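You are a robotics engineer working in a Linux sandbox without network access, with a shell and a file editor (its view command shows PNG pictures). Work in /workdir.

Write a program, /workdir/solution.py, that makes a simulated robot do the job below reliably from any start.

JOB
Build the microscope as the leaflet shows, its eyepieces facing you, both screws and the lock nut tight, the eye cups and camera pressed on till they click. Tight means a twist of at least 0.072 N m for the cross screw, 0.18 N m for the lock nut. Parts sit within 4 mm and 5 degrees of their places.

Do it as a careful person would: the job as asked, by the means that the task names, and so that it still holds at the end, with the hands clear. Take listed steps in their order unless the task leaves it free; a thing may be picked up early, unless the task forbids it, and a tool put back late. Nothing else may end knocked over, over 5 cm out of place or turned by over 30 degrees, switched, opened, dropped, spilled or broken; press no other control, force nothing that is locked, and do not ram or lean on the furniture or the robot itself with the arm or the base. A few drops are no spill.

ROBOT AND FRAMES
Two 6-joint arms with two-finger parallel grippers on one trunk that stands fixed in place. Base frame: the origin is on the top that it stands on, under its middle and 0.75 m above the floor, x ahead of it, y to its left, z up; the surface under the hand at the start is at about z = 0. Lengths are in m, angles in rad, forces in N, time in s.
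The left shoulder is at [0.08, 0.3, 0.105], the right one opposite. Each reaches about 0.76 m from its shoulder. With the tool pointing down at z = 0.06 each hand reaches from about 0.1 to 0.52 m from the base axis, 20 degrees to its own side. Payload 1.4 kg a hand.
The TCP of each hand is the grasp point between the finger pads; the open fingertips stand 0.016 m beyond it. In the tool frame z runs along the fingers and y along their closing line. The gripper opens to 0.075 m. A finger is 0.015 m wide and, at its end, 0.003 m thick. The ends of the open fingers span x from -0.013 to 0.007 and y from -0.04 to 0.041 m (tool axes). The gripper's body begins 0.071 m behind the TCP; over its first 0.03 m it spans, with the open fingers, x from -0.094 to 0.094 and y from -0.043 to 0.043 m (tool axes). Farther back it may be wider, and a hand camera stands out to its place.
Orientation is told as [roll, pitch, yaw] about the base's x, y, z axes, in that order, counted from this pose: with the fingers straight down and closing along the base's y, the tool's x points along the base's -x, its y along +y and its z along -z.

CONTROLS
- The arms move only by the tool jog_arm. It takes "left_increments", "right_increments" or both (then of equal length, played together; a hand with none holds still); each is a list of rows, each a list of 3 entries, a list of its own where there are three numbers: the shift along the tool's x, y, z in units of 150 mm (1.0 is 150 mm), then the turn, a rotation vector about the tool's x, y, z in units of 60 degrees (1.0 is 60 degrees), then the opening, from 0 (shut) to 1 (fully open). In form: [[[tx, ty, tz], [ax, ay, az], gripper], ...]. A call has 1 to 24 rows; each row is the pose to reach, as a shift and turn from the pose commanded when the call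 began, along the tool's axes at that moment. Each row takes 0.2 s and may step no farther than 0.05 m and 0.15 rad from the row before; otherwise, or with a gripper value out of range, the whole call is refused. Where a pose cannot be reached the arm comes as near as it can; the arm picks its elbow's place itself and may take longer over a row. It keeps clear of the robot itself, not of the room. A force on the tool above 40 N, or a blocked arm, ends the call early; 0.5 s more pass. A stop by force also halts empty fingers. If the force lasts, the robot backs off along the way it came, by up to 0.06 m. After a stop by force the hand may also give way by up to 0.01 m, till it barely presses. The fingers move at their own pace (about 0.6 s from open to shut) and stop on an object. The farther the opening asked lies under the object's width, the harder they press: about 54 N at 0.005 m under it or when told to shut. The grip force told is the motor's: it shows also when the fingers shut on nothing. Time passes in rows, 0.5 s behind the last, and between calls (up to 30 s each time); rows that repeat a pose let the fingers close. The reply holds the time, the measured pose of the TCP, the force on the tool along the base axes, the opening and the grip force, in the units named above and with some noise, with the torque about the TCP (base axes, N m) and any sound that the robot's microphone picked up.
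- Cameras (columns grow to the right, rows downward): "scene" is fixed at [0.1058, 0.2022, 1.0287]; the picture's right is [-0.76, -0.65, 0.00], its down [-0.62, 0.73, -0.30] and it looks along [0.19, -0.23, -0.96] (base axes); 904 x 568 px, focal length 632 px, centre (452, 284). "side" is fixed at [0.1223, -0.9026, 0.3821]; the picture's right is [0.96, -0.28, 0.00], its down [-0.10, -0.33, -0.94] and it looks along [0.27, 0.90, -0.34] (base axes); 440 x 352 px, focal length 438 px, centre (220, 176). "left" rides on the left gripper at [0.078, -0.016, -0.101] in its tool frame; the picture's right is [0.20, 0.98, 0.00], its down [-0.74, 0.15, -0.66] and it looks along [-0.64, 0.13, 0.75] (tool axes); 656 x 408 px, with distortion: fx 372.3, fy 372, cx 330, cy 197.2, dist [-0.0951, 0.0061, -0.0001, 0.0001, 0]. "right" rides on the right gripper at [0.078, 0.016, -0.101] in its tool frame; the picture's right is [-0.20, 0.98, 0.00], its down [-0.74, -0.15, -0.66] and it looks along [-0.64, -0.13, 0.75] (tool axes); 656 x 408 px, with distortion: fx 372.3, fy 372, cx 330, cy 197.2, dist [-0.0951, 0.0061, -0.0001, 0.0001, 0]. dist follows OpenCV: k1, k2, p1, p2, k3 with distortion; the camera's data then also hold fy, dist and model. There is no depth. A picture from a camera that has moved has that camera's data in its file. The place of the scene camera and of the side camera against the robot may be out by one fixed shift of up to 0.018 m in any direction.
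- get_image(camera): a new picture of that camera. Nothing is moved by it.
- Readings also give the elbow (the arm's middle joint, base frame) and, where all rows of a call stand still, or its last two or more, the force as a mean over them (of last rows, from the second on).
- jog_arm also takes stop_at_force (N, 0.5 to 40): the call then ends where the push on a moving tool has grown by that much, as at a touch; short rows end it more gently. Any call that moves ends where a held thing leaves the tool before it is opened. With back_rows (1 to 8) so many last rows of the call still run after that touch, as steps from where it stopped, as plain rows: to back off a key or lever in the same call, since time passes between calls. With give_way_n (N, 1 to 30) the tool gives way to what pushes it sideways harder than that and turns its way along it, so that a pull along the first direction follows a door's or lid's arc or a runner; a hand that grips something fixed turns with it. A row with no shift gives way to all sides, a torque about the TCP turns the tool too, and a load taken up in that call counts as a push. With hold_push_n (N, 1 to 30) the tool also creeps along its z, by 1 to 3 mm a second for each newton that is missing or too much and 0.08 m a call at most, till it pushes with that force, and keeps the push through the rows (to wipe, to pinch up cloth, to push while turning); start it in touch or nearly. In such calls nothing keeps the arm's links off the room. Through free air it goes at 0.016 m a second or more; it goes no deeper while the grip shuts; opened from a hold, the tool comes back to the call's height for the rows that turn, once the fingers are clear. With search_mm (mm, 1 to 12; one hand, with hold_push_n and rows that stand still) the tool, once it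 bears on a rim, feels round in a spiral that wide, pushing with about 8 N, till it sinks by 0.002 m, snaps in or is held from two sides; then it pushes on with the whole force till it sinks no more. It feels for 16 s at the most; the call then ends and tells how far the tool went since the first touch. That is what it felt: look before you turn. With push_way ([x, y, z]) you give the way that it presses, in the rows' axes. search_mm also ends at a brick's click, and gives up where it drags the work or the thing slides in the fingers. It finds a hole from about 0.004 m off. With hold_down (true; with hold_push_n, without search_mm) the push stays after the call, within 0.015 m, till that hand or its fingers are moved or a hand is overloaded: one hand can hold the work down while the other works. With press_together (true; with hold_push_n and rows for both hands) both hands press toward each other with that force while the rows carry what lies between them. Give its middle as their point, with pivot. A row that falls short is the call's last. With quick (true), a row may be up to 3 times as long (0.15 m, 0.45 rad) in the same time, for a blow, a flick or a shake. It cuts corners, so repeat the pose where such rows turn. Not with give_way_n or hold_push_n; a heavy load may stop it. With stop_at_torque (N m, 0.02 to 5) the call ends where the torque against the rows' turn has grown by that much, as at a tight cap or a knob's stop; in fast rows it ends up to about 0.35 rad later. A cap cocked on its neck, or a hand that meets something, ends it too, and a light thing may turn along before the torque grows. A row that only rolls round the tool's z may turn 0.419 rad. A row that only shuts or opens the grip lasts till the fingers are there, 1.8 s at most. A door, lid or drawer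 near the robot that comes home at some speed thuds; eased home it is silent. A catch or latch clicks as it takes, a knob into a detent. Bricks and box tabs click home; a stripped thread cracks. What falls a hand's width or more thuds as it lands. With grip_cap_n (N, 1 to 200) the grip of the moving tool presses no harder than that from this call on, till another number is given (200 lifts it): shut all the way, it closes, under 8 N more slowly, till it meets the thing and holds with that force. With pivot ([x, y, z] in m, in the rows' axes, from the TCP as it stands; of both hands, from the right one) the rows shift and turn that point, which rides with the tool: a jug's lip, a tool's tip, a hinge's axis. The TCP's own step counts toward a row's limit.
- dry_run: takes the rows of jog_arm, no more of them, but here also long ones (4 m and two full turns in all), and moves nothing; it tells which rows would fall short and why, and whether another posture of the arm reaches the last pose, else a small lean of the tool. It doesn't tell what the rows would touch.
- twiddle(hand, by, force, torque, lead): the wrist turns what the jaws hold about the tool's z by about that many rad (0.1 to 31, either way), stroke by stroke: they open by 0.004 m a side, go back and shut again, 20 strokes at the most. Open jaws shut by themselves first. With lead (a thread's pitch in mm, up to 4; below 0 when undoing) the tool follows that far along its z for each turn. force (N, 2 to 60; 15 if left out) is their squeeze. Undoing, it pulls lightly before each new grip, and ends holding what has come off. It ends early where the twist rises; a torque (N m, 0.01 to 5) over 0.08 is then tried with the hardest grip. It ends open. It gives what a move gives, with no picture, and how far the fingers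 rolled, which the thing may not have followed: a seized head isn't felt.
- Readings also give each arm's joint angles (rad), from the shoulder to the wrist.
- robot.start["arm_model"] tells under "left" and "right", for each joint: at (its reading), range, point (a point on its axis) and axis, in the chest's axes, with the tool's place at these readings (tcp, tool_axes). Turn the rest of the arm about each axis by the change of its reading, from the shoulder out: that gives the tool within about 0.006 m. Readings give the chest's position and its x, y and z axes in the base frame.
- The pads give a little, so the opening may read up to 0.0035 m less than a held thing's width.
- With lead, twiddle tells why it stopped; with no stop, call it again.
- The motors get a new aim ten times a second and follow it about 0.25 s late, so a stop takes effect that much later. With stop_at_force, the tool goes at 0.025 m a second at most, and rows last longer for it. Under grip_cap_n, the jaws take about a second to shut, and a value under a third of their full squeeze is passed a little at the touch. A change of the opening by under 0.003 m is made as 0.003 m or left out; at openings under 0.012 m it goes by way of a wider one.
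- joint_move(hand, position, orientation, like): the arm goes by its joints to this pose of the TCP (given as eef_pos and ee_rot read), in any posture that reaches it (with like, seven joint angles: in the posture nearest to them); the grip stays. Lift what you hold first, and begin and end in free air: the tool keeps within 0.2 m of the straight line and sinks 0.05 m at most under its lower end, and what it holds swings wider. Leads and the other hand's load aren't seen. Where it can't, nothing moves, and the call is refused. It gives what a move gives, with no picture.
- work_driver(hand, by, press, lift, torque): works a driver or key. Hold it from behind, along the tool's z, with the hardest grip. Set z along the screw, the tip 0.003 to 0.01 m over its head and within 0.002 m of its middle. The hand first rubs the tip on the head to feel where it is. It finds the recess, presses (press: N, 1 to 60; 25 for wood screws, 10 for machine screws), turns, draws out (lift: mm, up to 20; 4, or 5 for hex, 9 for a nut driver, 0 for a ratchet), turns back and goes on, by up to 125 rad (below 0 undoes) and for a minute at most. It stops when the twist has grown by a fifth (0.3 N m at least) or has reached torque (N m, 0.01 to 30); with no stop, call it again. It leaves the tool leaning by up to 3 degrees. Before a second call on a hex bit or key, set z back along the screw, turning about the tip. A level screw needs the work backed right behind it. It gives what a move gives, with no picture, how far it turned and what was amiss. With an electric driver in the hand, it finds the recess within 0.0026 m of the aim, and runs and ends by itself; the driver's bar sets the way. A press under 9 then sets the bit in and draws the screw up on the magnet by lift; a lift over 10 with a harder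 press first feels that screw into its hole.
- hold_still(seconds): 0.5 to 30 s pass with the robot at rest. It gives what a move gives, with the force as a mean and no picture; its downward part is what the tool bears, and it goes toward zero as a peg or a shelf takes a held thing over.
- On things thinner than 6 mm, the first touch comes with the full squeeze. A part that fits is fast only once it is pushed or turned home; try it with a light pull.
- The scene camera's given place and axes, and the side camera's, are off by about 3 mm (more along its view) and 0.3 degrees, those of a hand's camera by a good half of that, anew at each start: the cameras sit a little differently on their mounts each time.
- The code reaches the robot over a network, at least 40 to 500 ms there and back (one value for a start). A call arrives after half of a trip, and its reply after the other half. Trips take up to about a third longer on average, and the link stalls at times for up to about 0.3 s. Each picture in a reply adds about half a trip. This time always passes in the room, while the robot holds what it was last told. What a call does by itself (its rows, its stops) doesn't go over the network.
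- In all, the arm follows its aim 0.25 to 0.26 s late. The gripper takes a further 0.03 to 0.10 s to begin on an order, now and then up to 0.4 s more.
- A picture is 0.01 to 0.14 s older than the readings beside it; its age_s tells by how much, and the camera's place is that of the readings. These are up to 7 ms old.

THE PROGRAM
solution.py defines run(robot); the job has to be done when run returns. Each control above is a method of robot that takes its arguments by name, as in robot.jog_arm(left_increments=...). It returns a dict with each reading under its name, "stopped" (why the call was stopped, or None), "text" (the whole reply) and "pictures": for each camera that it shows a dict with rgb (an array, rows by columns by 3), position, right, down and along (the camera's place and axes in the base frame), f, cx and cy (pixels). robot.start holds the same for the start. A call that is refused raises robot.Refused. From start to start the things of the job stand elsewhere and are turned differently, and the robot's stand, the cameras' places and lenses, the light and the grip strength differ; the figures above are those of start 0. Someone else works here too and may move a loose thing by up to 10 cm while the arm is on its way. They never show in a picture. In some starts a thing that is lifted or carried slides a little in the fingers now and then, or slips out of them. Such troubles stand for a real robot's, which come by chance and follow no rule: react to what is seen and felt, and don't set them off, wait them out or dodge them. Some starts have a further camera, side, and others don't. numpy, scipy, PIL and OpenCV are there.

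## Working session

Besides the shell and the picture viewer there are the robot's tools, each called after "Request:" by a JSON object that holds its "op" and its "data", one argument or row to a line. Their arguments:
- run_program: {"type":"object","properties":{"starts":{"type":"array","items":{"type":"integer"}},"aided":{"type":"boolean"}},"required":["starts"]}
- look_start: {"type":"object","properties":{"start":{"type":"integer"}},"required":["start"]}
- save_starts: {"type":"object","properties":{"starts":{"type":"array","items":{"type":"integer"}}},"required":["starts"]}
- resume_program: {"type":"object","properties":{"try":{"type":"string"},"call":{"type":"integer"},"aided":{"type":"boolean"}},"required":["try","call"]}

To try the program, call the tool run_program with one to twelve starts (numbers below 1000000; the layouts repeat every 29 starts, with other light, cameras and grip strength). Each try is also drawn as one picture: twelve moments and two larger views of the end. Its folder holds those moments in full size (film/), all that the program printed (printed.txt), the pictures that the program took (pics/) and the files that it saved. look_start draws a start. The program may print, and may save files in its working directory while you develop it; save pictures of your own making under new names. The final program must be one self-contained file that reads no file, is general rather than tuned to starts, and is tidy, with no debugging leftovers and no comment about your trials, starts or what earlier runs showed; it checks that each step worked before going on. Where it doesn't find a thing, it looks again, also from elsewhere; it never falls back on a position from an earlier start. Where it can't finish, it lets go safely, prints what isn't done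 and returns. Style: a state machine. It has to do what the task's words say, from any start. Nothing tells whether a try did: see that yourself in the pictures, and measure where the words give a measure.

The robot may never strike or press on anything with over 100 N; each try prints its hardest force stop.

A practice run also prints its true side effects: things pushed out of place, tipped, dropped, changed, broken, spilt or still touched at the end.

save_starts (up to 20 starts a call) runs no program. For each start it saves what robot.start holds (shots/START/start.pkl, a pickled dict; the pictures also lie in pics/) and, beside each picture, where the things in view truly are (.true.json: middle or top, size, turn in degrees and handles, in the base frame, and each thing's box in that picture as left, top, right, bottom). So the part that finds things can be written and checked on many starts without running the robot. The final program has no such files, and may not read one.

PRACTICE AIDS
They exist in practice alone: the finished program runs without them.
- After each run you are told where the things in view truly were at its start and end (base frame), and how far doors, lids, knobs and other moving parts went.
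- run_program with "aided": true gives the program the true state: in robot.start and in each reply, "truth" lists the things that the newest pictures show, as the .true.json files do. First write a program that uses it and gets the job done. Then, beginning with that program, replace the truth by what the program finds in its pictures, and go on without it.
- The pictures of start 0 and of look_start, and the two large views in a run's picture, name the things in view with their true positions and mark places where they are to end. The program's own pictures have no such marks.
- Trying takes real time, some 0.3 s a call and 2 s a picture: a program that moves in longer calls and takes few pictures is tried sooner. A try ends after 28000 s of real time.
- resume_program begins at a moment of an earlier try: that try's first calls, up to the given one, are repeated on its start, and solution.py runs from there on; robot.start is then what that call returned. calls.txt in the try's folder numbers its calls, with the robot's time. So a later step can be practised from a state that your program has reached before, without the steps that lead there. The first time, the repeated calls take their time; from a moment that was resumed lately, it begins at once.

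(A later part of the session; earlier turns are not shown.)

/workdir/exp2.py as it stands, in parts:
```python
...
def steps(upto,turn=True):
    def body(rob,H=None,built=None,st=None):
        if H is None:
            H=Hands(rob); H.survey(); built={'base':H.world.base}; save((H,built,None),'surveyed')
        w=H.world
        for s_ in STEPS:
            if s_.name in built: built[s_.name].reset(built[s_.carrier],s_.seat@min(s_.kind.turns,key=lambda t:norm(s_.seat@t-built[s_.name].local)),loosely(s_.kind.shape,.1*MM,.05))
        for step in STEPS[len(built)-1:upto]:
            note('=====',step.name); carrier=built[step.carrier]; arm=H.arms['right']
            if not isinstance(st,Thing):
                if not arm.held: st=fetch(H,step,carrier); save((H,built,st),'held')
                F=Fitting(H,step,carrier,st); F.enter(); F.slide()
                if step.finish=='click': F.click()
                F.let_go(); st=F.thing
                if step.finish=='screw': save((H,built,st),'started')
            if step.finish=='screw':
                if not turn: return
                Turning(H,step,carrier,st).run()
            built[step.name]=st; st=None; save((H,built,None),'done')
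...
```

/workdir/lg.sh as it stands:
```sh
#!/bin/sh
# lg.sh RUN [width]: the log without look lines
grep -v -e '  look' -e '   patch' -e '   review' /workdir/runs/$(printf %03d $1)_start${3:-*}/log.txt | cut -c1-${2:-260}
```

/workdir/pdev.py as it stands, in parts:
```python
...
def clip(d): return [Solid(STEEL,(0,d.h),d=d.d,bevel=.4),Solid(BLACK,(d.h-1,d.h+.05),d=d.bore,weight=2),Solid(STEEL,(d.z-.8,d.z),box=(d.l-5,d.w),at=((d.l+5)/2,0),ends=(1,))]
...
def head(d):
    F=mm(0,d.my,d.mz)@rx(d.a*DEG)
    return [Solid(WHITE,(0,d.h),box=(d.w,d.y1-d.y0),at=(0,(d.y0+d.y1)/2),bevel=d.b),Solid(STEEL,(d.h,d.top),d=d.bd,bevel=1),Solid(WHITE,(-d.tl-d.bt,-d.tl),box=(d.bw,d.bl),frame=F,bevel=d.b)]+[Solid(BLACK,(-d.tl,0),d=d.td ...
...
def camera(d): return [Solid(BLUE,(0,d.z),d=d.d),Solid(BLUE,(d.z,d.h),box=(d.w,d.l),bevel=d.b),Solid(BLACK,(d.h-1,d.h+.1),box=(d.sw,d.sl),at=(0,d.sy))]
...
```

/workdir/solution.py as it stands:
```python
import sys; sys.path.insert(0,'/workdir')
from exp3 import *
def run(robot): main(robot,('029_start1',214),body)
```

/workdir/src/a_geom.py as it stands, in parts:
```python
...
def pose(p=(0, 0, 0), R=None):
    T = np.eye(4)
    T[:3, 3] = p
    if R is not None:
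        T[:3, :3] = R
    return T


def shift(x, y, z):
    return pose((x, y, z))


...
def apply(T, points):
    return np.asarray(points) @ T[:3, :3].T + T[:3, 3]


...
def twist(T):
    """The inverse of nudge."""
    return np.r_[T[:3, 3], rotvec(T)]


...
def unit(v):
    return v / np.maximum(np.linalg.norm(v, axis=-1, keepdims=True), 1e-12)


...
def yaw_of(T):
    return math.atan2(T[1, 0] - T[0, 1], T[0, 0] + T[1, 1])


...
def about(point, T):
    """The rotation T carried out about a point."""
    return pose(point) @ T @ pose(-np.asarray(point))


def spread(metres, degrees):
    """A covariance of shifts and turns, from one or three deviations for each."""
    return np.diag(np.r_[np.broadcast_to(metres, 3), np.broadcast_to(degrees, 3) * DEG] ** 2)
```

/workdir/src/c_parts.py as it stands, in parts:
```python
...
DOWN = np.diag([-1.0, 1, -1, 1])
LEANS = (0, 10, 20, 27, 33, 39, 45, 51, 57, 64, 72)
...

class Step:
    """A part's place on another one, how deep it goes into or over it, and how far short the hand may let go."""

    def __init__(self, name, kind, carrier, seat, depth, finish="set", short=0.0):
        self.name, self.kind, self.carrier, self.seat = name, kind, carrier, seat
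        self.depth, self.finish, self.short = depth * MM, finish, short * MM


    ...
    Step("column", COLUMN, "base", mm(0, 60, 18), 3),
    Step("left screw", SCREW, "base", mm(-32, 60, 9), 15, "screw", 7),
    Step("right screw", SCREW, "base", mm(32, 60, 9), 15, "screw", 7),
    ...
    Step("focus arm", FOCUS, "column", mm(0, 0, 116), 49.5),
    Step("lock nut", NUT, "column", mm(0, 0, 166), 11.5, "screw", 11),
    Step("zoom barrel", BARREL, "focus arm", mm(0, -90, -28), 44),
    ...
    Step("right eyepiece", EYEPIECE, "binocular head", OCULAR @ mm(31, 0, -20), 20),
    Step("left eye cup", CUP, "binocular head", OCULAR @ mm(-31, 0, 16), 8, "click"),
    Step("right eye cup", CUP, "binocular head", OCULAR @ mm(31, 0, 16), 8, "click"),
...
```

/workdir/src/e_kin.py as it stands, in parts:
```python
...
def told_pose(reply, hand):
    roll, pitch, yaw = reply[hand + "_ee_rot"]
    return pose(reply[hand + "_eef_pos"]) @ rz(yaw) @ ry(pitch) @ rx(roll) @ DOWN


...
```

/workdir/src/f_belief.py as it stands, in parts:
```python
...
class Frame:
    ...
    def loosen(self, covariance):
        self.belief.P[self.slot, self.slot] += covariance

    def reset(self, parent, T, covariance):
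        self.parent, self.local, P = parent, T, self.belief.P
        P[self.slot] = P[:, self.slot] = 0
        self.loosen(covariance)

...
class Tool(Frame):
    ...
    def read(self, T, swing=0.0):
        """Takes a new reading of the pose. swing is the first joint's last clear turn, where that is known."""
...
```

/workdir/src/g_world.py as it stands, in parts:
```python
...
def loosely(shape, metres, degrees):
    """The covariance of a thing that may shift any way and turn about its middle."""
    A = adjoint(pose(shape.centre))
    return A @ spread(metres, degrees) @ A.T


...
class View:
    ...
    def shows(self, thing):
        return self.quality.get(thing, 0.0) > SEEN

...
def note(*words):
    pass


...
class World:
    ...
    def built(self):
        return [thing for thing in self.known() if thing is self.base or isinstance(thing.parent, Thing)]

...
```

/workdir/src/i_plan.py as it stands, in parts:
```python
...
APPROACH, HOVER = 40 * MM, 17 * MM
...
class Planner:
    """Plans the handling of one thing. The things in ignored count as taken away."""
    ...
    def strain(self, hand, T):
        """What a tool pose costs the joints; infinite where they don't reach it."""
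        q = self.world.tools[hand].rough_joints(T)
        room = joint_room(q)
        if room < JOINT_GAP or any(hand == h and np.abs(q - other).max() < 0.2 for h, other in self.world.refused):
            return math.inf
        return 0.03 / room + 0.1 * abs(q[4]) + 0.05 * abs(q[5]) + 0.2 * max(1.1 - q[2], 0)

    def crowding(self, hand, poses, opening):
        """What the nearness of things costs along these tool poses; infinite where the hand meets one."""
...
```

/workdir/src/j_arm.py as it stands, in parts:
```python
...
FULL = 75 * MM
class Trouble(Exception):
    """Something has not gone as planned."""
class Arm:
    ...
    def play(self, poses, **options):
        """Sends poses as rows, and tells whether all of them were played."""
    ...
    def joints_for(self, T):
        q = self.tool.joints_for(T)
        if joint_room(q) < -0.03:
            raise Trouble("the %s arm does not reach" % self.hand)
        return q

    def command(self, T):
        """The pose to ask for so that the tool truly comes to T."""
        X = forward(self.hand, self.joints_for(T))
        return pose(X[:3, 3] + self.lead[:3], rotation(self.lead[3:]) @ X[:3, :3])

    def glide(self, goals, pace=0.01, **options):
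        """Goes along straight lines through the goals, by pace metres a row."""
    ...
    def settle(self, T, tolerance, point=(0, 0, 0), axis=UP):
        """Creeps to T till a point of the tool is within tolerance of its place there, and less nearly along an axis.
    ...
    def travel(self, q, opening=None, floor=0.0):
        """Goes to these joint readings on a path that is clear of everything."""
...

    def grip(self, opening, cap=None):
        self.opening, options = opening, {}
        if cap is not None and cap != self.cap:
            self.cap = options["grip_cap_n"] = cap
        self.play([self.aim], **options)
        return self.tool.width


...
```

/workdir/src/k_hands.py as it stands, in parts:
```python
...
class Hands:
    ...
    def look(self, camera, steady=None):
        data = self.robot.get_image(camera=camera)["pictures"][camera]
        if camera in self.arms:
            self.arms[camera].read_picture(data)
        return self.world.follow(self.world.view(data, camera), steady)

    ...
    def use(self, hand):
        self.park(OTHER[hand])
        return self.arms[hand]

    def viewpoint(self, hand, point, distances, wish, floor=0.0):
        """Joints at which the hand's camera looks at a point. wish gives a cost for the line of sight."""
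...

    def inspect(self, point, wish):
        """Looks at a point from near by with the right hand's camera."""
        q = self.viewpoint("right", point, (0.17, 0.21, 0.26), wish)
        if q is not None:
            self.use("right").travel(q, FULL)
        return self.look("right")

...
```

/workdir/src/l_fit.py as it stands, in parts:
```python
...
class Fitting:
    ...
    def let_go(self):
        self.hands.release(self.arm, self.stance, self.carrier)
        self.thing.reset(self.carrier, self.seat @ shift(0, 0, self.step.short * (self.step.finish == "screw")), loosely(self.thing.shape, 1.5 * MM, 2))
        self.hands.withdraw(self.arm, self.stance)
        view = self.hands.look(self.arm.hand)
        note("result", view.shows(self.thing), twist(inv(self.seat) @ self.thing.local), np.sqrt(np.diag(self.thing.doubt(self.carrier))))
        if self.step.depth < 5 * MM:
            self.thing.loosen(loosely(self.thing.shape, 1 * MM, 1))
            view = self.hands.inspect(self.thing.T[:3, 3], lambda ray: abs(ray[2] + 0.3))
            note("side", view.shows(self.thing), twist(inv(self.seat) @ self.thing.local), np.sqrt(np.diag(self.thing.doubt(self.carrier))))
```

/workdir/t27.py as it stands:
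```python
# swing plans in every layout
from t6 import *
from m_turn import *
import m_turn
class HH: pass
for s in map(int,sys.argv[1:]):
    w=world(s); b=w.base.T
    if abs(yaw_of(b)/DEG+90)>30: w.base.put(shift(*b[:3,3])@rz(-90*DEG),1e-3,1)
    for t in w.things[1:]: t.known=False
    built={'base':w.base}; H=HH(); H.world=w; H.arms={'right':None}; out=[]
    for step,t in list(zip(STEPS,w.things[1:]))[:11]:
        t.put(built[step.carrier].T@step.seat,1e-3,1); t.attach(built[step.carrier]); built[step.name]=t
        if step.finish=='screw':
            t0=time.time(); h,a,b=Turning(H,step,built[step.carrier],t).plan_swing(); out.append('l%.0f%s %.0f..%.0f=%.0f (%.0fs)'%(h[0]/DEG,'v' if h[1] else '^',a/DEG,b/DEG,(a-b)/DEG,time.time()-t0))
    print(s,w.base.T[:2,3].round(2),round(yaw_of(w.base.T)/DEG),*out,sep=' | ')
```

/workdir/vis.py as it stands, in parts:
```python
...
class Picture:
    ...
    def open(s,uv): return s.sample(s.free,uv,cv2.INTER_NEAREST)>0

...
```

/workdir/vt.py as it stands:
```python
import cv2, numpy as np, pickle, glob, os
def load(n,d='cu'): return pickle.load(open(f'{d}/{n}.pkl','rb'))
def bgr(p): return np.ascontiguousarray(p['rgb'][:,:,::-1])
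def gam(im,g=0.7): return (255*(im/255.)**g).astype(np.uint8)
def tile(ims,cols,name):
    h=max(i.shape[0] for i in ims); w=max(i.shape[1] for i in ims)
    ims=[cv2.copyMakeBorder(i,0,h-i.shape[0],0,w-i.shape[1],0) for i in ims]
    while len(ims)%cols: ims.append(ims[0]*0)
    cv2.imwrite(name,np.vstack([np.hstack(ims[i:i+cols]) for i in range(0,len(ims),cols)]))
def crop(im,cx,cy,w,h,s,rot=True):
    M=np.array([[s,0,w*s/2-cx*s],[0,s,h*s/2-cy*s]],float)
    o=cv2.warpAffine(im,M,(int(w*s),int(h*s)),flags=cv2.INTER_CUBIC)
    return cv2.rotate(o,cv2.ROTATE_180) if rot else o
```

```bash
cd /workdir; cat > src/m_turn.py <<'E'
from l_fit import *
# ---------------------------------------------------------------------------------------------
# Running a screw or a nut down. The tool can't stand upright over either, so the leaning hand
# pinches the head and swings round the thread's axis, stroke by stroke. Its pads are the clutch.

FINGERTIP = (0, 0, 16 * MM)


class Swing:
    """A way to hold a head, and the angles round its axis between which the hand is free to go."""

    def __init__(self, hand, lean, flip):
        self.hand, self.lean, self.flip, self.first, self.last = hand, lean, flip, 0.0, 0.0


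class Turning:
    def __init__(self, hands, step, carrier, thing):
        self.hands, self.step, self.carrier, self.thing = hands, step, carrier, thing
        self.head, self.thread = step.kind.shape.solids[-1], step.thread
        self.opening = 2 * self.head.outer[0] + 6 * MM
        self.swing = self.plan()
        self.arm = hands.arms[self.swing.hand]

    def goal(self, swing, angle, height):
        """The tool's pose, with the fingers' lowest corner on the axis, for a head that stands so high."""
        corner = self.head.T[2, 3] - self.head.height + max(height - 2 * MM, 0) + self.thread.over
        return (self.carrier.T @ self.step.seat @ rz(angle) @ shift(0, 0, corner)
                @ ry(-swing.lean) @ DOWN @ rz(swing.flip) @ mm(6 if swing.flip else -7, 0, -16))

    def plan(self):
        """The swing that is longest, and easy on the joints."""
        planner, angles, options = Planner(self.hands.world, self.thing), np.arange(360, 0, -4) * DEG, []

        def free(swing, angle):
            poses = [self.goal(swing, angle, height) for height in (0, self.step.short + 8 * MM)]
            return (all(planner.strain(swing.hand, T) < math.inf for T in poses)
                    and planner.crowding(swing.hand, poses, self.opening + 2 * MM) < math.inf)

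        for swing in [Swing(hand, lean * DEG, flip) for hand in HANDS for lean in (*LEANS[1:-1], 15, 54) for flip in (0, math.pi)]:
            marks = [free(swing, angle) for angle in angles] * 2
            count, k = max(((marks[k:k + 30] + [False]).index(False), k) for k in range(len(angles)))
            swing.first, swing.last = angles[k], angles[k] - (count - 1) * 4 * DEG
            options.append((count * (1 if swing.hand == "right" else 0.7) - 3 * swing.lean, swing))
        swing = max(options, key=lambda option: option[0])[1]
        if swing.first - swing.last < 10 * DEG:
            raise Trouble("no hand has room to turn the %s" % self.step.name)
        return swing

    def measure(self):
        """How high the head stands, as seen from the side."""
        outward = self.carrier.T[:3, 0] * np.sign(self.step.seat[0, 3])
        self.thing.loosen(spread(np.array([0.1, 0.1, 1.5]) * MM, np.array([0.3, 0.3, 0.01])))
        view = self.hands.inspect(apply(self.thing.T, self.head.T[:3, 3]), lambda ray: abs(ray[2] + 0.2) + 0.5 * ray @ outward, self.arm.hand)
        note("  measured", view.shows(self.thing), twist(inv(self.step.seat) @ self.thing.local), self.carrier.T[:2, 3] * 1000, yaw_of(self.carrier.T) / DEG)
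        return twist(inv(self.step.seat) @ self.thing.local)[2]

    def approach(self, height):
        arm, swing = self.hands.use(self.arm.hand), self.swing
        arm.travel(arm.joints_for(self.goal(swing, swing.first, height + HOVER)), self.opening)
        for above, tolerance in ((8 * MM, 1 * MM), (0, 0.6 * MM)):
            self.hands.look(arm.hand, self.thing)
            arm.glide([self.goal(swing, swing.first, height + above)], 3 * MM)
            arm.settle(self.goal(swing, swing.first, height + above), tolerance, FINGERTIP)

    def stroke(self, height):
        arm, swing = self.arm, self.swing
        angles = np.linspace(swing.first, swing.last, int((swing.first - swing.last) / 0.135) + 2)
        rows = [arm.command(self.goal(swing, angle, height)) for angle in angles[1:]]
        width = arm.grip(0, self.thread.squeeze, rows)
        f, t, g, e = arm.force, arm.reply[arm.hand + "_wrist_torque"], arm.reply[arm.hand + "_grip_force"], twist(inv(self.goal(swing, swing.last, height)) @ arm.tool.T)
        arm.grip(self.opening, then=rows[-2::-1] + [arm.command(self.goal(swing, swing.first, height))])
        error = apply(self.goal(swing, swing.first, height), FINGERTIP) - apply(arm.tool.T, FINGERTIP)
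        arm.lead[:3] = np.clip(arm.lead[:3] + 0.4 * error, -6 * MM, 6 * MM)
        note("  stroke", height * 1e3, width, g, f, np.array(t), e, error * 1e3, arm.force)
        return abs(width - 2 * self.head.outer[0]) < 3 * MM

    def turn(self, height, drop):
        """Gives the strokes that lower the head by drop."""
        arm, swing = self.arm, self.swing
        each = (swing.first - swing.last) / (2 * math.pi) * self.thread.pitch
        self.approach(height)
        for k in range(math.ceil(drop / each)):
            if not self.stroke(height - k * each):
                break
        arm.glide([self.goal(swing, swing.first, height + HOVER)], 4 * MM)
        self.thing.local = self.thing.local @ shift(0, 0, -min(k * each, height))

    def run(self):
        height = self.measure()
        for _ in range(8):
            self.turn(height, min(height + 1 * MM, 4 * MM))
            last, height = height, self.measure()
            if last < 3 * MM and height < 0.4 * MM:
                return
        raise Trouble("the %s does not come down" % self.step.name)
E
python3 - <<'E'
import re
def sub(f,a,b):
    s=open(f).read(); assert a in s,(f,a); open(f,'w').write(s.replace(a,b))
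sub('src/c_parts.py','''class Step:
    """A part's place on another one, how deep it goes into or over it, and how far short the hand may let go."""

    def __init__(self, name, kind, carrier, seat, depth, finish="set", short=0.0):
        self.name, self.kind, self.carrier, self.seat = name, kind, carrier, seat
        self.depth, self.finish, self.short = depth * MM, finish, short * MM
''','''class Thread:
    """A thread's pitch, the squeeze to turn it with, and how far the fingertips stay over the face below."""

    def __init__(self, pitch, squeeze, over):
        self.pitch, self.squeeze, self.over = pitch * MM, squeeze, over * MM


class Step:
    """A part's place on another one, how deep it goes into or over it, and how far short the hand may let go."""

    def __init__(self, name, kind, carrier, seat, depth, short=0.0, thread=None, clicks=False):
        self.name, self.kind, self.carrier, self.seat = name, kind, carrier, seat
        self.depth, self.short, self.thread, self.clicks = depth * MM, short * MM, thread, clicks
''')
sub('src/c_parts.py','15, "screw", 7)','15, 7, Thread(0.8, 15, 0.3))')
sub('src/c_parts.py','11.5, "screw", 11)','11.5, 11, Thread(1.25, 7, 5))')
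sub('src/c_parts.py','"click")','clicks=True)')
sub('src/l_fit.py','(self.step.finish == "screw")','bool(self.step.thread)')
sub('exp2.py',"step.finish=='click'",'step.clicks'); sub('exp2.py',"step.finish=='screw'",'step.thread'); sub('t27.py',"step.finish=='screw'",'step.thread')
sub('t27.py',"h,a,b=Turning(H,step,built[step.carrier],t).plan_swing(); out.append('l%.0f%s %.0f..%.0f=%.0f (%.0fs)'%(h[0]/DEG,'v' if h[1] else '^',a/DEG,b/DEG,(a-b)/DEG,time.time()-t0))","S=Turning(H,step,built[step.carrier],t).swing; out.append('%s%.0f%s %.0f..%.0f=%.0f'%(S.hand[0],S.lean/DEG,'v' if S.flip else '^',S.first/DEG,S.last/DEG,(S.first-S.last)/DEG))")
sub('t27.py',"{'right':None}","{'right':None,'left':None}")
sub('src/j_arm.py','''    def grip(self, opening, cap=None):
        self.opening, options = opening, {}''','''    def grip(self, opening, cap=None, then=()):
        """Opens or shuts the fingers, then goes on through some poses. Gives the width."""
        self.opening, options = opening, {}''')
sub('src/j_arm.py','self.play([self.aim], **options)','self.play([self.aim, *then], **options)')
sub('src/k_hands.py','''    def inspect(self, point, wish):
        """Looks at a point from near by with the right hand's camera."""
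        q = self.viewpoint("right", point, (0.17, 0.21, 0.26), wish)
        if q is not None:
            self.use("right").travel(q, FULL)
        return self.look("right")''','''    def inspect(self, point, wish, hand="right"):
        """Looks at a point from near by with a hand's camera."""
        q = self.viewpoint(hand, point, (0.17, 0.21, 0.26), wish)
        if q is not None:
            self.use(hand).travel(q, FULL)
        return self.look(hand)''')
E
(python3 t27.py 0 2 4 8 10 > /tmp/a.txt &  python3 t27.py 1 3 13 17 23 > /tmp/b.txt; wait); sort -n /tmp/a.txt /tmp/b.txt; ./rs.sh 029_start1 214 5,True
```

```text
0 | [ 0.33 -0.06] | -89 | l54^ 56..-36=92 | r54^ 208..124=84 | r45^ 180..64=116
1 | [ 0.36 -0.38] | -92 | r57^ 64..4=60 | r39v 176..132=44 | r39^ 136..20=116
2 | [ 0.37 -0.15] | -90 | l54^ 56..-24=80 | r54^ 192..124=68 | r39^ 168..52=116
3 | [ 0.39 -0.41] | -89 | r57^ 64..-8=72 | r15v 160..128=32 | r39^ 132..16=116
4 | [ 0.36 -0.1 ] | -91 | l54^ 56..-28=84 | r54^ 204..124=80 | r45^ 176..60=116
8 | [ 0.35 -0.07] | -90 | l54^ 56..-32=88 | r54^ 208..124=84 | r45^ 180..64=116
10 | [ 0.38 -0.3 ] | -102 | r57^ 64..20=44 | r54^ 180..124=56 | r39^ 156..40=116
13 | [ 0.36 -0.2 ] | -93 | l54^ 56..-16=72 | r54^ 188..124=64 | r39^ 164..48=116
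17 | [ 0.36 -0.49] | -90 | r57^ 64..-16=80 | r20v 152..116=36 | r39^ 120..4=116
23 | [ 0.39 -0.08] | -90 | l54^ 56..-24=80 | r54^ 200..124=76 | r51^ 176..60=116
```

Request:
{"op": "resume_program", "data": {
  "try": "029_start1",
  "call": 214
}}

```text
start 1: the program ran to its end; ended at 1172 s after 368 calls; force stops 0; side effects: none; picture: runs/033_start1/film.png
truly, at the start (base frame, m): microscope base middle [0.361, -0.376, 0.015], turned -92.0 degrees; stage disc middle [0.166, -0.244, 0.004], turned 85.0 degrees; stage clip middle [0.087, -0.442, 0.009], turned -126.0 degrees; stage clip middle [0.15, -0.45, 0.009], turned 165.0 degrees; upright column middle [0.607, -0.025, 0.089], turned -122.0 degrees; long spacer middle [0.137, -0.125, 0.035], turned 121.0 degrees; ring lamp middle [0.422, -0.201, 0.01], turned 177.0 degrees; short spacer middle [0.478, -0.041, 0.01], turned 79.0 degrees; focus arm middle [0.253, -0.194, 0.025], turned -179.0 degrees; zoom barrel middle [0.471, -0.511, 0.051], turned 90.0 degrees; binocular head middle [0.546, -0.698, 0.031], turned 175.0 degrees; eyepiece middle [0.214, -0.631, 0.022], turned -93.0 degrees; eyepiece middle [0.41, -0.546, 0.022], turned -99.0 degrees; camera tube middle [0.3, -0.55, 0.021], turned 162.0 degrees; cross screw middle [0.517, -0.628, 0.004], turned 10.0 degrees; cross screw middle [0.31, -0.627, 0.004], turned 24.0 degrees
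truly, at the end (base frame, m): microscope base middle [0.364, -0.377, 0.015], turned -93.0 degrees; stage disc middle [0.334, -0.375, 0.022], turned 78.0 degrees; stage clip middle [0.354, -0.343, 0.027], turned -120.0 degrees; stage clip middle [0.349, -0.41, 0.027], turned 114.0 degrees; upright column middle [0.424, -0.381, 0.107], turned 87.0 degrees; long spacer middle [0.137, -0.125, 0.035], turned 121.0 degrees; ring lamp middle [0.422, -0.201, 0.01], turned 177.0 degrees; short spacer middle [0.478, -0.041, 0.01], turned 79.0 degrees; focus arm middle [0.253, -0.194, 0.025], turned -179.0 degrees; zoom barrel middle [0.471, -0.511, 0.051], turned 90.0 degrees; binocular head middle [0.546, -0.698, 0.031], turned 175.0 degrees; eyepiece middle [0.214, -0.631, 0.022], turned -93.0 degrees; eyepiece middle [0.41, -0.546, 0.022], turned -99.0 degrees; camera tube middle [0.3, -0.55, 0.021], turned 162.0 degrees; cross screw middle [0.517, -0.628, 0.004], turned 10.0 degrees; cross screw middle [0.426, -0.349, 0.021], turned 117.0 degrees
```

```bash
cd /workdir; ./lg.sh 33 200 > /tmp/l.txt; grep -v '  stroke' /tmp/l.txt; grep '  stroke' /tmp/l.txt | awk 'NR%9==1 || NR>62'; cat runs/033_start1/printed.txt | head
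```

```text
214 ===== left screw
217   measured True [-0.6 0.2 7.8|-0.2 0.1 15.0] [368 -379] -92.18
302   measured True [-0.8 0.0 2.5|-0.6 0.9 15.0] [368 -379] -92.19
307   nudged ring lamp 0.4317 0.8084 [-0.8 -0.1 0.0|-0.0 0.0 0.3]
385   measured True [-0.9 -0.0 1.2|-0.5 1.2 15.0] [368 -379] -92.2
391   nudged eyepiece 0.5435 0.9239 [-0.7 -4.0 -0.0|0.0 0.0 0.0]
391   nudged zoom barrel 0.5547 0.875 [-1.0 -2.4 0.0|-0.0 -0.0 -0.0]
391   nudged camera tube 0.3791 0.6365 [-0.6 2.3 -0.0|0.0 -0.0 -0.0]
391   nudged camera 0.3773 0.8213 [1.1 1.6 0.1|0.0 0.0 -0.4]
391   nudged ring lamp 0.6312 0.7855 [-0.5 1.9 0.0|-0.0 0.0 -0.0]
445   measured True [-0.9 -0.0 1.3|-0.5 1.2 15.0] [368 -379] -92.21
450   nudged ring lamp 0.5491 0.7924 [0.4 -1.3 0.0|-0.0 0.0 -0.0]
504   measured True [-0.9 -0.0 1.3|-0.3 1.4 15.0] [368 -379] -92.22
516   nudged base 0.5119 0.7018 [2.2 1.1 0.7|0.1 -0.0 -0.5]
522   measured False [-0.9 -0.0 1.3|-0.3 1.3 15.0] [369 -379] -92.69
527   nudged ring lamp 0.6302 0.7976 [1.1 0.3 0.0|-0.0 0.0 0.3]
537    ! stopped in row 8 (right hand): the held thing left the tool; the commanded pose is now the measured one
541   measured True [-0.9 0.0 1.9|-0.3 1.4 15.0] [370 -379] -92.8
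560   measured True [-0.9 0.0 1.6|-0.2 1.5 15.0] [370 -379] -92.88
564   nudged ring lamp 0.5262 0.7892 [0.7 -0.8 -0.0|-0.0 -0.0 -0.0]
582   measured False [-1.0 0.0 1.3|-0.2 1.5 15.0] [370 -379] -92.97
582 Traceback (most recent call last):
  File "/workdir/exp2.py", line 29, in main
    try: body(rob,*(restore(f'/workdir/runs/{resume[0]}/ck/{resume[1]}.pkl') if resume else ()))
         ~~~~^^^^^^^^^^^^^^^^^^^^^^^^^^^^^^^^^^^^^^^^^^^^^^^^^^^^^^^^^^^^^^^^^^^^^^^^^^^^^^^^^^^
  File "/workdir/exp2.py", line 48, in body
    Turning(H,step,carrier,st).run()
    ~~~~~~~~~~~~~~~~~~~~~~~~~~~~~~^^
  File "/workdir/src/m_turn.py", line 95, in run
    raise Trouble("the %s does not come down" % self.step.name)
j_arm.Trouble: the left screw does not come down

225   stroke 7.83 0.0078 26.1 [-5.9 -3.5 -1.5] [-0.07 -0.01 0.03] [1.1 -0.5 -0.2|0.0 -0.4 -0.2] [-0.517 -0.0678 0.366] [1.7 2.7 0.3]
243   stroke 6.87 0.0078 30.8 [-6.4 -2.7 -1.2] [-0.06 -0.01 0.02] [0.1 -0.5 0.4|-0.1 -0.2 -0.5] [-0.0744 0.0467 0.271] [2.3 2.1 -1.1]
261   stroke 5.91 0.0078 28.4 [-6.1 -2.1 -0.4] [0 0.01 0.05] [-0.0 -0.6 0.5|-0.2 -0.1 -0.2] [-0.1 -0.178 -0.0243] [4.8 2.6 -0.6]
279   stroke 4.95 0.0076 34.6 [6.2 3.2 0.8] [0.11 0.12 -0.02] [-0.1 -0.7 0.1|0.2 -0.1 -0.2] [-0.126 0.422 0.215] [2.6 3 -0.5]
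297   stroke 3.99 0.0078 34.4 [-5.9 -1.3 0.6] [-0.03 -0.02 0.07] [0.2 -0.8 0.4|0.1 -0.2 -0.1] [0.326 0.561 -0.0879] [0.3 1.8 0.3]
332   stroke 1.749 0.0076 35.2 [-3.4 -0.2 5.2] [-0.08 -0.05 0.04] [-0.5 -1.7 1.1|-0.4 -1.8 -1.1] [0.12 0.485 -0.484] [0.5 1.8 4.9]
350   stroke 0.7893 0.0076 33.9 [-3.8 -1.2 4.6] [-0.11 -0.11 0.11] [-1.3 -1.4 1.7|-0.4 -2.0 -1.3] [0.0838 0.761 -0.346] [0.8 4.4 4.7]
366   stroke -0.06399 0.0076 34.7 [-4.4 -2.4 4] [-0.11 -0.1 0.15] [-1.2 -1.4 1.6|-0.4 -1.8 -1.4] [-0.26 0.423 -0.388] [-0.4 3.7 5]
368   stroke -0.1707 0.0076 32.1 [2.3 -0.5 5.1] [-0.05 -0.02 0.15] [-1.1 -1.6 1.4|-0.4 -2.2 -1.4] [-0.524 0.378 -0.376] [2.5 2.3 4.3]
370   stroke -0.2773 0.0076 33.4 [-4.8 -2.3 5] [-0.06 -0.13 0.14] [-1.2 -1.6 1.4|-0.4 -2.1 -1.4] [-0.683 -0.298 -0.296] [1.3 2.5 4.7]
372   stroke -0.384 0.0076 32.9 [-3.6 -1.6 3.6] [-0.07 -0.11 0.14] [-1.2 -1.5 1.6|-0.5 -2.2 -1.4] [-1.89 -0.572 -0.543] [-0.1 3.2 6.7]
374   stroke -0.4907 0.0076 33.6 [-3.8 -2.8 4.1] [-0.12 -0.1 0.08] [-1.1 -1.3 1.8|-0.4 -2.1 -1.4] [0.283 0.63 -0.597] [-0.3 4.4 5.9]
376   stroke -0.5973 0.0076 35.4 [-3.9 -2 3.7] [-0.07 -0.06 0.14] [-1.1 -1.5 1.7|-0.4 -2.1 -1.6] [-0.437 0.798 -0.451] [-0.8 3.1 5.9]
378   stroke -0.704 0.0076 34.5 [-4.4 -3.3 3.7] [-0.08 -0.08 0.19] [-1.2 -1.5 1.6|-0.4 -1.8 -1.4] [-1.46 -1.1 -0.709] [2 3.2 5.3]
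380   stroke -0.8107 0.0076 33.3 [-3.6 -2 3.7] [-0.06 -0.08 0.17] [-1.0 -1.4 1.8|-0.3 -1.9 -1.3] [-1.4 -1.02 -0.379] [0.6 1.4 3.7]
382   stroke -0.9173 0.0076 34.5 [-1 -1.1 3.7] [-0.05 -0.05 0.14] [-1.6 -1.5 1.5|-0.7 -2.1 -1.2] [-0.779 -0.403 -0.275] [-6.1 0.2 4.1]
402   stroke 1.23 0.0076 33.3 [-1.3 0.7 7.8] [0.02 -0.05 0.12] [-3.1 -1.4 3.8|-0.4 -0.7 -1.4] [1.99 3.52 -0.513] [-7.3 9.5 7.5]
404   stroke 1.123 0.0076 34.4 [-3.3 -0.5 7.5] [-0.08 -0.07 0.14] [-2.7 -1.5 3.6|-0.5 -1.0 -1.4] [2.36 2.43 -0.223] [-4.3 8.3 7.1]
406   stroke 1.017 0.0078 16.5 [-2 2.5 6.2] [-0.05 -0.14 0.06] [-3.0 -1.4 3.5|-0.2 -0.9 -1.4] [2.12 2.52 -0.409] [-3.7 7.1 5.7]
408   stroke 0.9101 0.0081 11 [1.2 2.7 5.6] [-0.06 -0.08 0.09] [-2.8 -1.3 2.7|0.0 -1.2 -1.5] [1.21 1.29 -0.173] [-4.6 5.5 8.6]
410   stroke 0.8034 0.0076 26.4 [-3.8 -1.2 5.7] [-0.11 -0.08 0.06] [-2.5 -1.4 3.1|-0.1 -1.5 -2.0] [-0.594 -0.207 -0.422] [-1.6 4.2 5.8]
412   stroke 0.6967 0.0076 32.8 [-3.6 -0.6 5.4] [-0.04 -0.09 0.08] [-2.5 -1.4 3.3|-0.5 -1.4 -1.7] [0.0496 0.437 -0.4] [-1.3 4.8 7.5]
414   stroke 0.5901 0.0076 33.5 [-4.3 -1 5.3] [-0.1 -0.1 0.11] [-2.5 -1.5 3.2|-0.5 -1.6 -1.7] [-0.25 0.36 -0.231] [-1.6 3.8 6.2]
416   stroke 0.4834 0.0076 33.2 [-2.5 -1.7 4.8] [0.03 -0.05 0.15] [-2.8 -1.4 3.3|-0.1 -1.4 -1.5] [0.226 0.21 -0.315] [-0.4 3.4 4.6]
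418   stroke 0.3767 0.0076 33 [-3.1 -2.8 4.8] [-0.05 -0.11 0.1] [-2.4 -1.6 3.3|-0.1 -1.5 -1.7] [-0.914 -0.528 -0.433] [-1.9 5.1 7.1]
420   stroke 0.2701 0.0076 33.1 [-3.6 -1.2 5.1] [-0.08 -0.09 0.11] [-2.3 -1.4 3.1|-0.4 -1.5 -1.7] [0.319 -0.0385 -0.457] [-3.1 5.9 6.4]
422   stroke 0.1634 0.0076 33.7 [-4.8 -0.7 4.4] [-0.03 -0.03 0.12] [-2.4 -1.3 3.2|-0.2 -1.6 -1.7] [-0.767 -0.452 -0.429] [0.1 2.7 5.7]
424   stroke 0.05672 0.0076 31.4 [-4.3 -1.7 5.3] [-0.07 -0.1 0.09] [-2.7 -1.3 3.2|-0.5 -1.6 -1.9] [-0.222 -0.142 -0.544] [1.7 3.8 3.2]
426   stroke -0.04995 0.0076 33 [-4.5 0.1 5.8] [-0.12 -0.09 0.05] [-2.7 -1.3 3.1|-0.4 -1.4 -1.5] [0.346 0.949 -0.241] [-1.1 3.1 6.1]
428   stroke -0.1566 0.0076 32.4 [-4.6 -1.9 5.9] [-0.04 -0.14 0.18] [-2.2 -1.3 3.2|-0.3 -1.6 -1.7] [-0.196 -0.531 -0.291] [-0.7 2.7 4.8]
430   stroke -0.2633 0.0076 33.5 [-3.7 -1.3 4.6] [-0.11 -0.11 0.12] [-2.5 -1.2 3.1|-0.2 -1.3 -1.6] [0.334 0.497 -0.381] [-3.4 7.6 6.9]
432   stroke -0.3699 0.0076 32.7 [-3.1 -2.4 5.1] [-0.01 -0.04 0.16] [-2.2 -1.5 3.1|-0.4 -1.7 -1.5] [-0.0264 -0.578 -0.594] [-0.5 3.8 4.7]
434   stroke -0.4766 0.0076 33.2 [-4.2 1.3 5.6] [-0.1 -0.14 0.09] [-1.6 -1.6 2.4|-0.5 -1.1 -1.5] [1.09 1.18 -0.381] [-0.5 4.5 6.2]
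436   stroke -0.5833 0.0076 31.9 [-3.5 -1.3 3.6] [0 -0.04 0.11] [-2.3 -1.3 3.1|-0.5 -1.7 -1.5] [-0.152 0.675 -0.463] [-1.8 3.4 5.4]
438   stroke -0.6899 0.0076 28 [-3.8 -0.9 5.4] [-0.07 -0.09 0.13] [-2.5 -1.4 3.0|-0.4 -1.5 -1.5] [-1.12 -0.81 -0.661] [1.5 3.4 5.8]
440   stroke -0.7966 0.0076 32.6 [-4.4 -2 5.3] [0 -0.05 0.15] [-2.4 -1.4 3.4|-0.3 -1.5 -1.7] [-0.564 -0.79 -0.464] [2.6 3.1 4]
442   stroke -0.9033 0.0076 27.5 [-4.8 -0.5 5.8] [-0.09 -0.14 0.13] [-2.5 -1.5 3.3|-0.4 -1.4 -1.4] [0.236 0.42 -0.308] [-1.6 4.5 5.9]
459   stroke 1.302 0.0076 33.6 [-1.3 0.7 7.1] [-0.03 -0.04 0.11] [-2.9 -1.5 4.0|-0.8 -0.8 -0.8] [1.51 3.1 -0.384] [-1.9 4.6 4.3]
461   stroke 1.195 0.0076 39.3 [-2.2 -0.1 5.8] [-0.1 -0.07 0.07] [-3.2 -1.5 3.8|-0.4 -0.9 -1.2] [1.98 1.86 -0.605] [-2.7 3.2 5.3]
463   stroke 1.089 0.0078 13.4 [-5.2 0.2 6.8] [-0.07 -0.12 0.09] [-2.8 -1.1 3.3|-0.3 -0.8 -1.0] [2.03 1.29 -0.31] [-2.6 4.8 7.3]
465   stroke 0.9819 0.0076 21.2 [-4.3 -0.6 5.5] [-0.07 -0.04 0.08] [-2.5 -1.1 3.2|-0.2 -1.0 -1.5] [0.977 1.2 -0.451] [-1.5 4.7 6.4]
467   stroke 0.8752 0.0076 29.1 [-3.6 -1.9 4.1] [-0.11 -0.06 0.06] [-2.8 -1.3 3.2|0.0 -1.1 -1.7] [-0.591 -0.193 0.0545] [-5.7 8.8 9]
469   stroke 0.7685 0.0076 31.8 [-3.8 -2.3 2.1] [-0.12 -0.06 0.13] [-2.8 -1.2 3.3|-0.3 -1.3 -1.6] [-0.201 0.242 -0.523] [-1.2 4.6 4.7]
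471   stroke 0.6619 0.0076 32.4 [0.2 -0.2 5.4] [-0.06 -0.01 0.09] [-2.6 -1.2 3.1|0.0 -1.2 -1.7] [-0.6 -0.192 -0.462] [0.2 3.9 5.4]
473   stroke 0.5552 0.0076 23.8 [0.5 -1.8 4.4] [-0.07 -0.06 0.1] [-2.6 -1.1 3.1|-0.1 -1.1 -1.5] [-0.284 0.77 -0.337] [-2 4.5 6.5]
475   stroke 0.4485 0.0076 31.4 [-4.7 -1.8 4.6] [-0.1 -0.05 0.13] [-2.6 -1.1 3.5|-0.1 -1.1 -1.4] [-0.935 -0.171 -0.28] [-0.3 3.9 6.5]
477   stroke 0.3419 0.0076 31.7 [-4.8 -2.3 4.9] [-0.09 -0.11 0.17] [-2.5 -1.4 3.2|-0.4 -1.4 -1.4] [-0.0798 0.962 -0.323] [-0.2 4.6 5.8]
479   stroke 0.2352 0.0076 32.8 [-4.7 -1.5 5.7] [-0.09 -0.13 0.08] [-2.5 -1.1 3.4|-0.4 -1.2 -1.3] [-0.589 -0.916 -0.388] [1.3 4.4 6.4]
481   stroke 0.1285 0.0076 35 [-3.2 -1.2 3.9] [-0.13 -0.07 0.12] [-2.5 -1.0 3.1|-0.4 -1.2 -1.4] [0.33 -0.511 -0.657] [-0.4 5 5.4]
483   stroke 0.02188 0.0078 33.5 [-0.4 1.4 6.9] [0.02 -0.07 0.14] [-1.1 -1.5 1.4|-0.7 -0.9 -1.4] [-0.442 -0.223 -0.42] [-0.3 3.9 5.3]
485   stroke -0.08479 0.0076 32.9 [-4.3 -2 5.5] [0.03 -0.02 0.1] [-2.4 -1.3 3.0|-0.7 -1.2 -1.3] [0.268 0.681 -0.426] [0.5 3 5.6]
487   stroke -0.1915 0.0076 33.7 [-4.7 -0.5 6.1] [-0.08 -0.1 0.1] [-2.4 -1.3 3.4|-0.4 -1.4 -1.3] [-1.4 -1.48 -0.55] [3.4 2.1 2.8]
489   stroke -0.2981 0.0076 34.3 [-2.7 -1.3 5.3] [-0.05 -0.07 0.12] [-2.7 -1.3 3.3|-0.2 -1.2 -1.3] [1.39 0.525 -0.504] [-2.4 6.7 5.8]
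491   stroke -0.4048 0.0076 27.8 [-3.1 -1.3 4.7] [-0.07 -0.03 0.14] [-2.4 -1.3 2.9|-0.2 -1.1 -1.4] [0.438 1.1 -0.241] [0.1 3.7 5.2]
493   stroke -0.5115 0.0076 30.4 [-3.4 -1.8 4.1] [-0.01 -0.05 0.16] [-2.5 -1.4 3.0|-0.2 -1.3 -1.5] [0.0204 0.664 -0.22] [-1.3 4.1 7]
495   stroke -0.6181 0.0076 32.1 [-4.9 -1.3 4.8] [-0.03 -0.07 0.14] [-2.5 -1.1 3.5|-0.3 -1.5 -1.3] [-0.233 0.711 -0.373] [-6.6 5.5 4.8]
497   stroke -0.7248 0.0076 32.1 [2.9 1.7 5.1] [-0.14 -0.1 0.05] [-2.5 -1.4 3.0|-0.5 -1.4 -1.5] [-0.331 -0.21 -0.512] [-0.9 4.8 7.2]
499   stroke -0.8315 0.0076 32.1 [-3.3 -0.5 4.4] [-0.07 -0.09 0.1] [-2.3 -1.3 3.3|-0.5 -1.7 -1.5] [-0.558 -0.65 -0.312] [1.3 4.2 5]
501   stroke -0.9381 0.0076 33.2 [-4.4 -1.8 4.4] [-0.06 -0.1 0.17] [-2.5 -1.4 3.1|-0.5 -1.4 -1.4] [-1.06 -0.0747 -0.428] [0.8 2.5 4.1]
519   stroke 1.256 0 31.4 [-5.2 -0.4 0.1] [0.08 0.02 0.02] [-15.4 9.9 0.1|-0.7 -1.6 3.1] [-5.33 7.65 -10.6] [-4.5 9.2 4]
538   stroke 1.274 0 40.8 [-1.3 0.5 1] [0.01 0.04 0.01] [-1.7 -6.0 -0.5|-0.3 -1.5 -1.8] [8.4 9.51 -1.4] [-1.3 -2 -0.7]
553   stroke 1.94 0.0078 33.8 [-2.3 0.2 3.6] [-0.01 -0.02 0.06] [-1.3 0.5 0.5|-0.6 -0.9 -0.7] [-1.28 1.51 -0.891] [1.1 3.6 4.6]
555   stroke 1.833 0.0076 32.9 [-5 -1.4 3.1] [-0.09 -0.04 0.13] [-1.7 0.3 1.6|-0.9 -1.8 -0.8] [-1.32 0.426 -0.945] [-0.6 1 3.5]
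557   stroke 1.726 0.0039 15.2 [4.8 7.4 8.9] [-0.02 -0.04 0] [1.6 -0.3 -2.5|-1.1 -0.4 -0.5] [-1.82 0.97 -0.932] [3.3 1.3 2.7]
575   stroke 1.592 0.0081 16.2 [-4.5 -1 4.8] [-0.04 -0.1 0.06] [-0.4 -0.3 0.9|-1.2 -2.0 -1.4] [-1.14 -0.169 -0.653] [4.2 1.2 4.3]
577   stroke 1.486 0.0076 32.6 [-1.6 1 7.6] [-0.06 -0.06 0.13] [0.4 -0.4 -0.3|-0.7 -1.1 -0.9] [-1.75 0.199 -0.62] [4.2 1.7 2.8]
579   stroke 1.379 0.0039 14.6 [-2.3 5 8.3] [-0.05 -0.12 0.04] [1.9 -0.5 -2.3|-0.9 -0.5 -0.9] [-1.19 -0.202 -0.57] [3.5 1.5 1.9]
```

```bash
cd /workdir; python3 - <<'E'
import json
t=json.load(open('/workdir/shots/1/pics/000_scene.true.json')); t=t if isinstance(t,list) else t['things']
print([x for x in t if 'screw' in x['name'] or 'column' in x['name']])
E
python3 ov.py 33 217 302 385 445 -r -s 4 -k screw -c 0,0,86,70
```

```text
[{'name': 'upright column', 'centre': [0.607, -0.025, 0.089], 'size': [0.084, 0.04, 0.179], 'yaw': -122.0, 'tilt': 0, 'foot_top_z': [0.0, 0.179], 'box': [189, 266, 259, 363]}, {'name': 'cross screw', 'centre': [0.517, -0.628, 0.004], 'size': [0.009, 0.009, 0.019], 'yaw': 10.0, 'tilt': 80, 'foot_top_z': [-0.003, 0.01], 'box': [516, 150, 527, 156]}, {'name': 'cross screw', 'centre': [0.31, -0.627, 0.004], 'size': [0.009, 0.009, 0.019], 'yaw': 24.0, 'tilt': 80, 'foot_top_z': [-0.003, 0.01], 'box': [614, 204, 625, 209]}]
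217 base:229/0.82 barre:197/0.86 colum:122/0.54 clip:67/0.78 eyepi:54/0.71 disc:51/0.91 block:46/0.67 lamp:43/0.28 camer:32/0.75 head:29/0.59 eyepi:25/0.85 cup:25/0.89 clip:23/0.83 tube:15/0.46 screw:12/0.50
302 base:256/0.86 colum:188/0.48 lamp:124/0.51 clip:72/0.81 barre:63/0.88 eyepi:58/0.71 block:56/0.79 disc:46/0.90 tube:45/0.62 clip:36/0.73 eyepi:26/0.89 cup:19/0.84 head:13/0.72 screw:7/0.60 camer:7/0.89
385 base:260/0.87 colum:187/0.47 lamp:135/0.53 barre:75/0.88 clip:71/0.78 eyepi:58/0.70 block:54/0.77 disc:45/0.91 tube:44/0.67 clip:34/0.75 eyepi:25/0.93 cup:16/0.86 head:13/0.73 screw:7/0.66
445 base:261/0.84 colum:189/0.48 lamp:135/0.36 clip:72/0.78 barre:74/0.85 eyepi:58/0.62 block:54/0.76 disc:45/0.90 tube:44/0.66 clip:34/0.76 eyepi:25/0.90 cup:16/0.85 head:14/0.53 screw:7/0.57 camer:7/0.79
```

View /workdir/v/a.png

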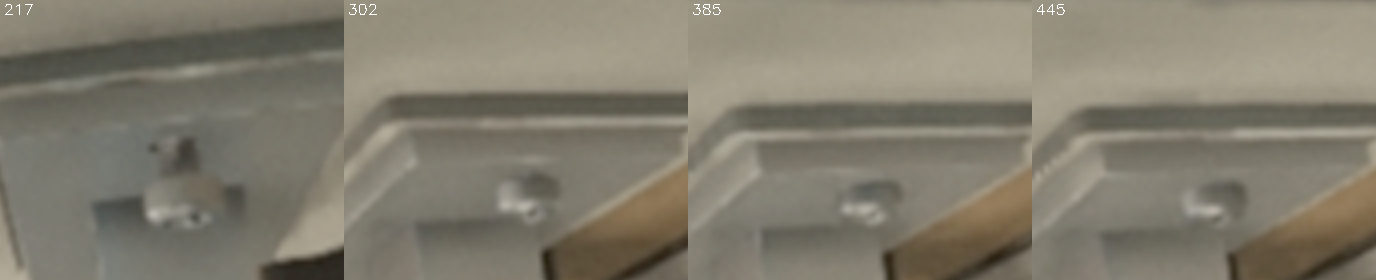

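```bash
cd /workdir; head -3 runs/033_start1/calls.txt | cut -c1-150; tail -2 runs/033_start1/calls.txt | cut -c1-150; cat > exp3.py <<'E'
from exp2 import *
def tr(rob,H):
    rob.get_image(camera='right')
    return [(t['yaw'],t['centre'][2],t['foot_top_z']) for t in rob.truth if t['name']=='cross screw' and t['centre'][2]>.01]
def body(rob,H,built,st):
    w=H.world; built['column'].reset(w.base,STEPS[3].seat.copy(),loosely(COLUMN.shape,.1*MM,.05))
    arm=H.arms['right']; rob.n=445
    r=rob.hold_still(seconds=.5); arm.reply=r; arm.aim=arm.told=told_pose(r,'right'); arm.tool.read(arm.told); arm.opening=arm.tool.width=FULL
    T=Turning(H,STEPS[4],built['base'],st); S=T.swing; note(tr(rob,H))
    for a,back,up in ((40,0,12),(20,0,12),(20,-25,40)):
        X=T.goal(S,a*DEG,up*MM); X=pose(-unit(X[:3,2]*(1,1,0))*(back+15)*MM)@X
        if back<0: X=X@about((0,0,0),ry(0))
        arm.travel(arm.joints_for(X),50*MM); H.look('right',st); note(twist(inv(T.step.seat)@st.local))
E
printf "import sys; sys.path.insert(0,'/workdir')\nfrom exp3 import *\ndef run(robot): main(robot,('029_start1',214),body)\n" > solution.py
```

```text
1 10.8 s jog_arm
2 14.3 s jog_arm
3 16.4 s jog_arm
581 1171.7 s jog_arm
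582 1171.9 s get_image
```

Request:
{"op": "resume_program", "data": {
  "try": "033_start1",
  "call": 445,
  "aided": true
}}

```text
start 1: the program ran to its end; ended at 928 s after 8 calls; force stops 0; side effects: none; picture: runs/034_start1/film.png
truly, at the start (base frame, m): microscope base middle [0.361, -0.376, 0.015], turned -92.0 degrees; stage disc middle [0.166, -0.244, 0.004], turned 85.0 degrees; stage clip middle [0.087, -0.442, 0.009], turned -126.0 degrees; stage clip middle [0.15, -0.45, 0.009], turned 165.0 degrees; upright column middle [0.607, -0.025, 0.089], turned -122.0 degrees; long spacer middle [0.137, -0.125, 0.035], turned 121.0 degrees; ring lamp middle [0.422, -0.201, 0.01], turned 177.0 degrees; short spacer middle [0.478, -0.041, 0.01], turned 79.0 degrees; focus arm middle [0.253, -0.194, 0.025], turned -179.0 degrees; zoom barrel middle [0.471, -0.511, 0.051], turned 90.0 degrees; binocular head middle [0.546, -0.698, 0.031], turned 175.0 degrees; eyepiece middle [0.214, -0.631, 0.022], turned -93.0 degrees; eyepiece middle [0.41, -0.546, 0.022], turned -99.0 degrees; camera tube middle [0.3, -0.55, 0.021], turned 162.0 degrees; cross screw middle [0.517, -0.628, 0.004], turned 10.0 degrees; cross screw middle [0.31, -0.627, 0.004], turned 24.0 degrees
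truly, at the end (base frame, m): microscope base middle [0.361, -0.376, 0.015], turned -92.0 degrees; stage disc middle [0.331, -0.375, 0.022], turned 80.0 degrees; stage clip middle [0.35, -0.342, 0.027], turned -119.0 degrees; stage clip middle [0.348, -0.409, 0.027], turned 116.0 degrees; upright column middle [0.421, -0.379, 0.107], turned 88.0 degrees; long spacer middle [0.137, -0.125, 0.035], turned 121.0 degrees; ring lamp middle [0.422, -0.201, 0.01], turned 177.0 degrees; short spacer middle [0.478, -0.041, 0.01], turned 79.0 degrees; focus arm middle [0.253, -0.194, 0.025], turned -179.0 degrees; zoom barrel middle [0.471, -0.511, 0.051], turned 90.0 degrees; binocular head middle [0.546, -0.698, 0.031], turned 175.0 degrees; eyepiece middle [0.214, -0.631, 0.022], turned -93.0 degrees; eyepiece middle [0.41, -0.546, 0.022], turned -99.0 degrees; camera tube middle [0.3, -0.55, 0.021], turned 162.0 degrees; cross screw middle [0.517, -0.628, 0.004], turned 10.0 degrees; cross screw middle [0.422, -0.346, 0.021], turned 115.0 degrees
```

```bash
cd /workdir; ./lg.sh 34 200; python3 ov.py 34 $(ls runs/034_start1/o | sed 's/.z//' | sort -n | tr '\n' ' ') -s 5 -k screw -c 0,0,90,64; cp v/a.png v/b.png;  python3 ov.py 34 $(ls runs/034_start1/o | sed 's/.z//' | sort -n | tr '\n' ' ') -r -s 5 -k screw -c 0,0,90,64 >/dev/null; python3 -c "
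import cv2,numpy as np; cv2.imwrite('v/a.png',np.vstack([cv2.imread('v/a.png'),cv2.imread('v/b.png')]))"
```

```text
447 [(115.0, 0.021, [0.011, 0.03])]
449 [-0.6 0.3 9.1|-0.1 -0.1 15.0]
451 [-0.6 0.4 9.0|-0.1 -0.2 15.0]
453 [-0.6 0.3 9.0|-0.1 -0.2 15.0]
449 base:157/0.72 colum:131/0.28 clip:101/0.71 lamp:65/0.66 eyepi:59/0.94 tube:54/0.61 disc:40/0.92 clip:37/0.73 camer:33/0.87 screw:23/0.28 cup:17/0.85
451 base:198/0.75 colum:148/0.36 barre:128/0.84 clip:71/0.69 eyepi:62/0.75 disc:51/0.95 lamp:48/0.29 tube:42/0.62 block:40/0.46 eyepi:38/0.92 clip:28/0.74 cup:28/0.86 screw:14/0.45 head:15/0.81 camer:12/0.87
453 base:143/0.82 colum:180/0.45 barre:150/0.83 clip:95/0.70 clip:71/0.82 eyepi:64/0.68 block:63/0.76 cup:60/0.79 tube:61/0.76 disc:52/0.98 eyepi:48/0.72 camer:30/0.81 screw:15/0.09 head:14/0.68
```

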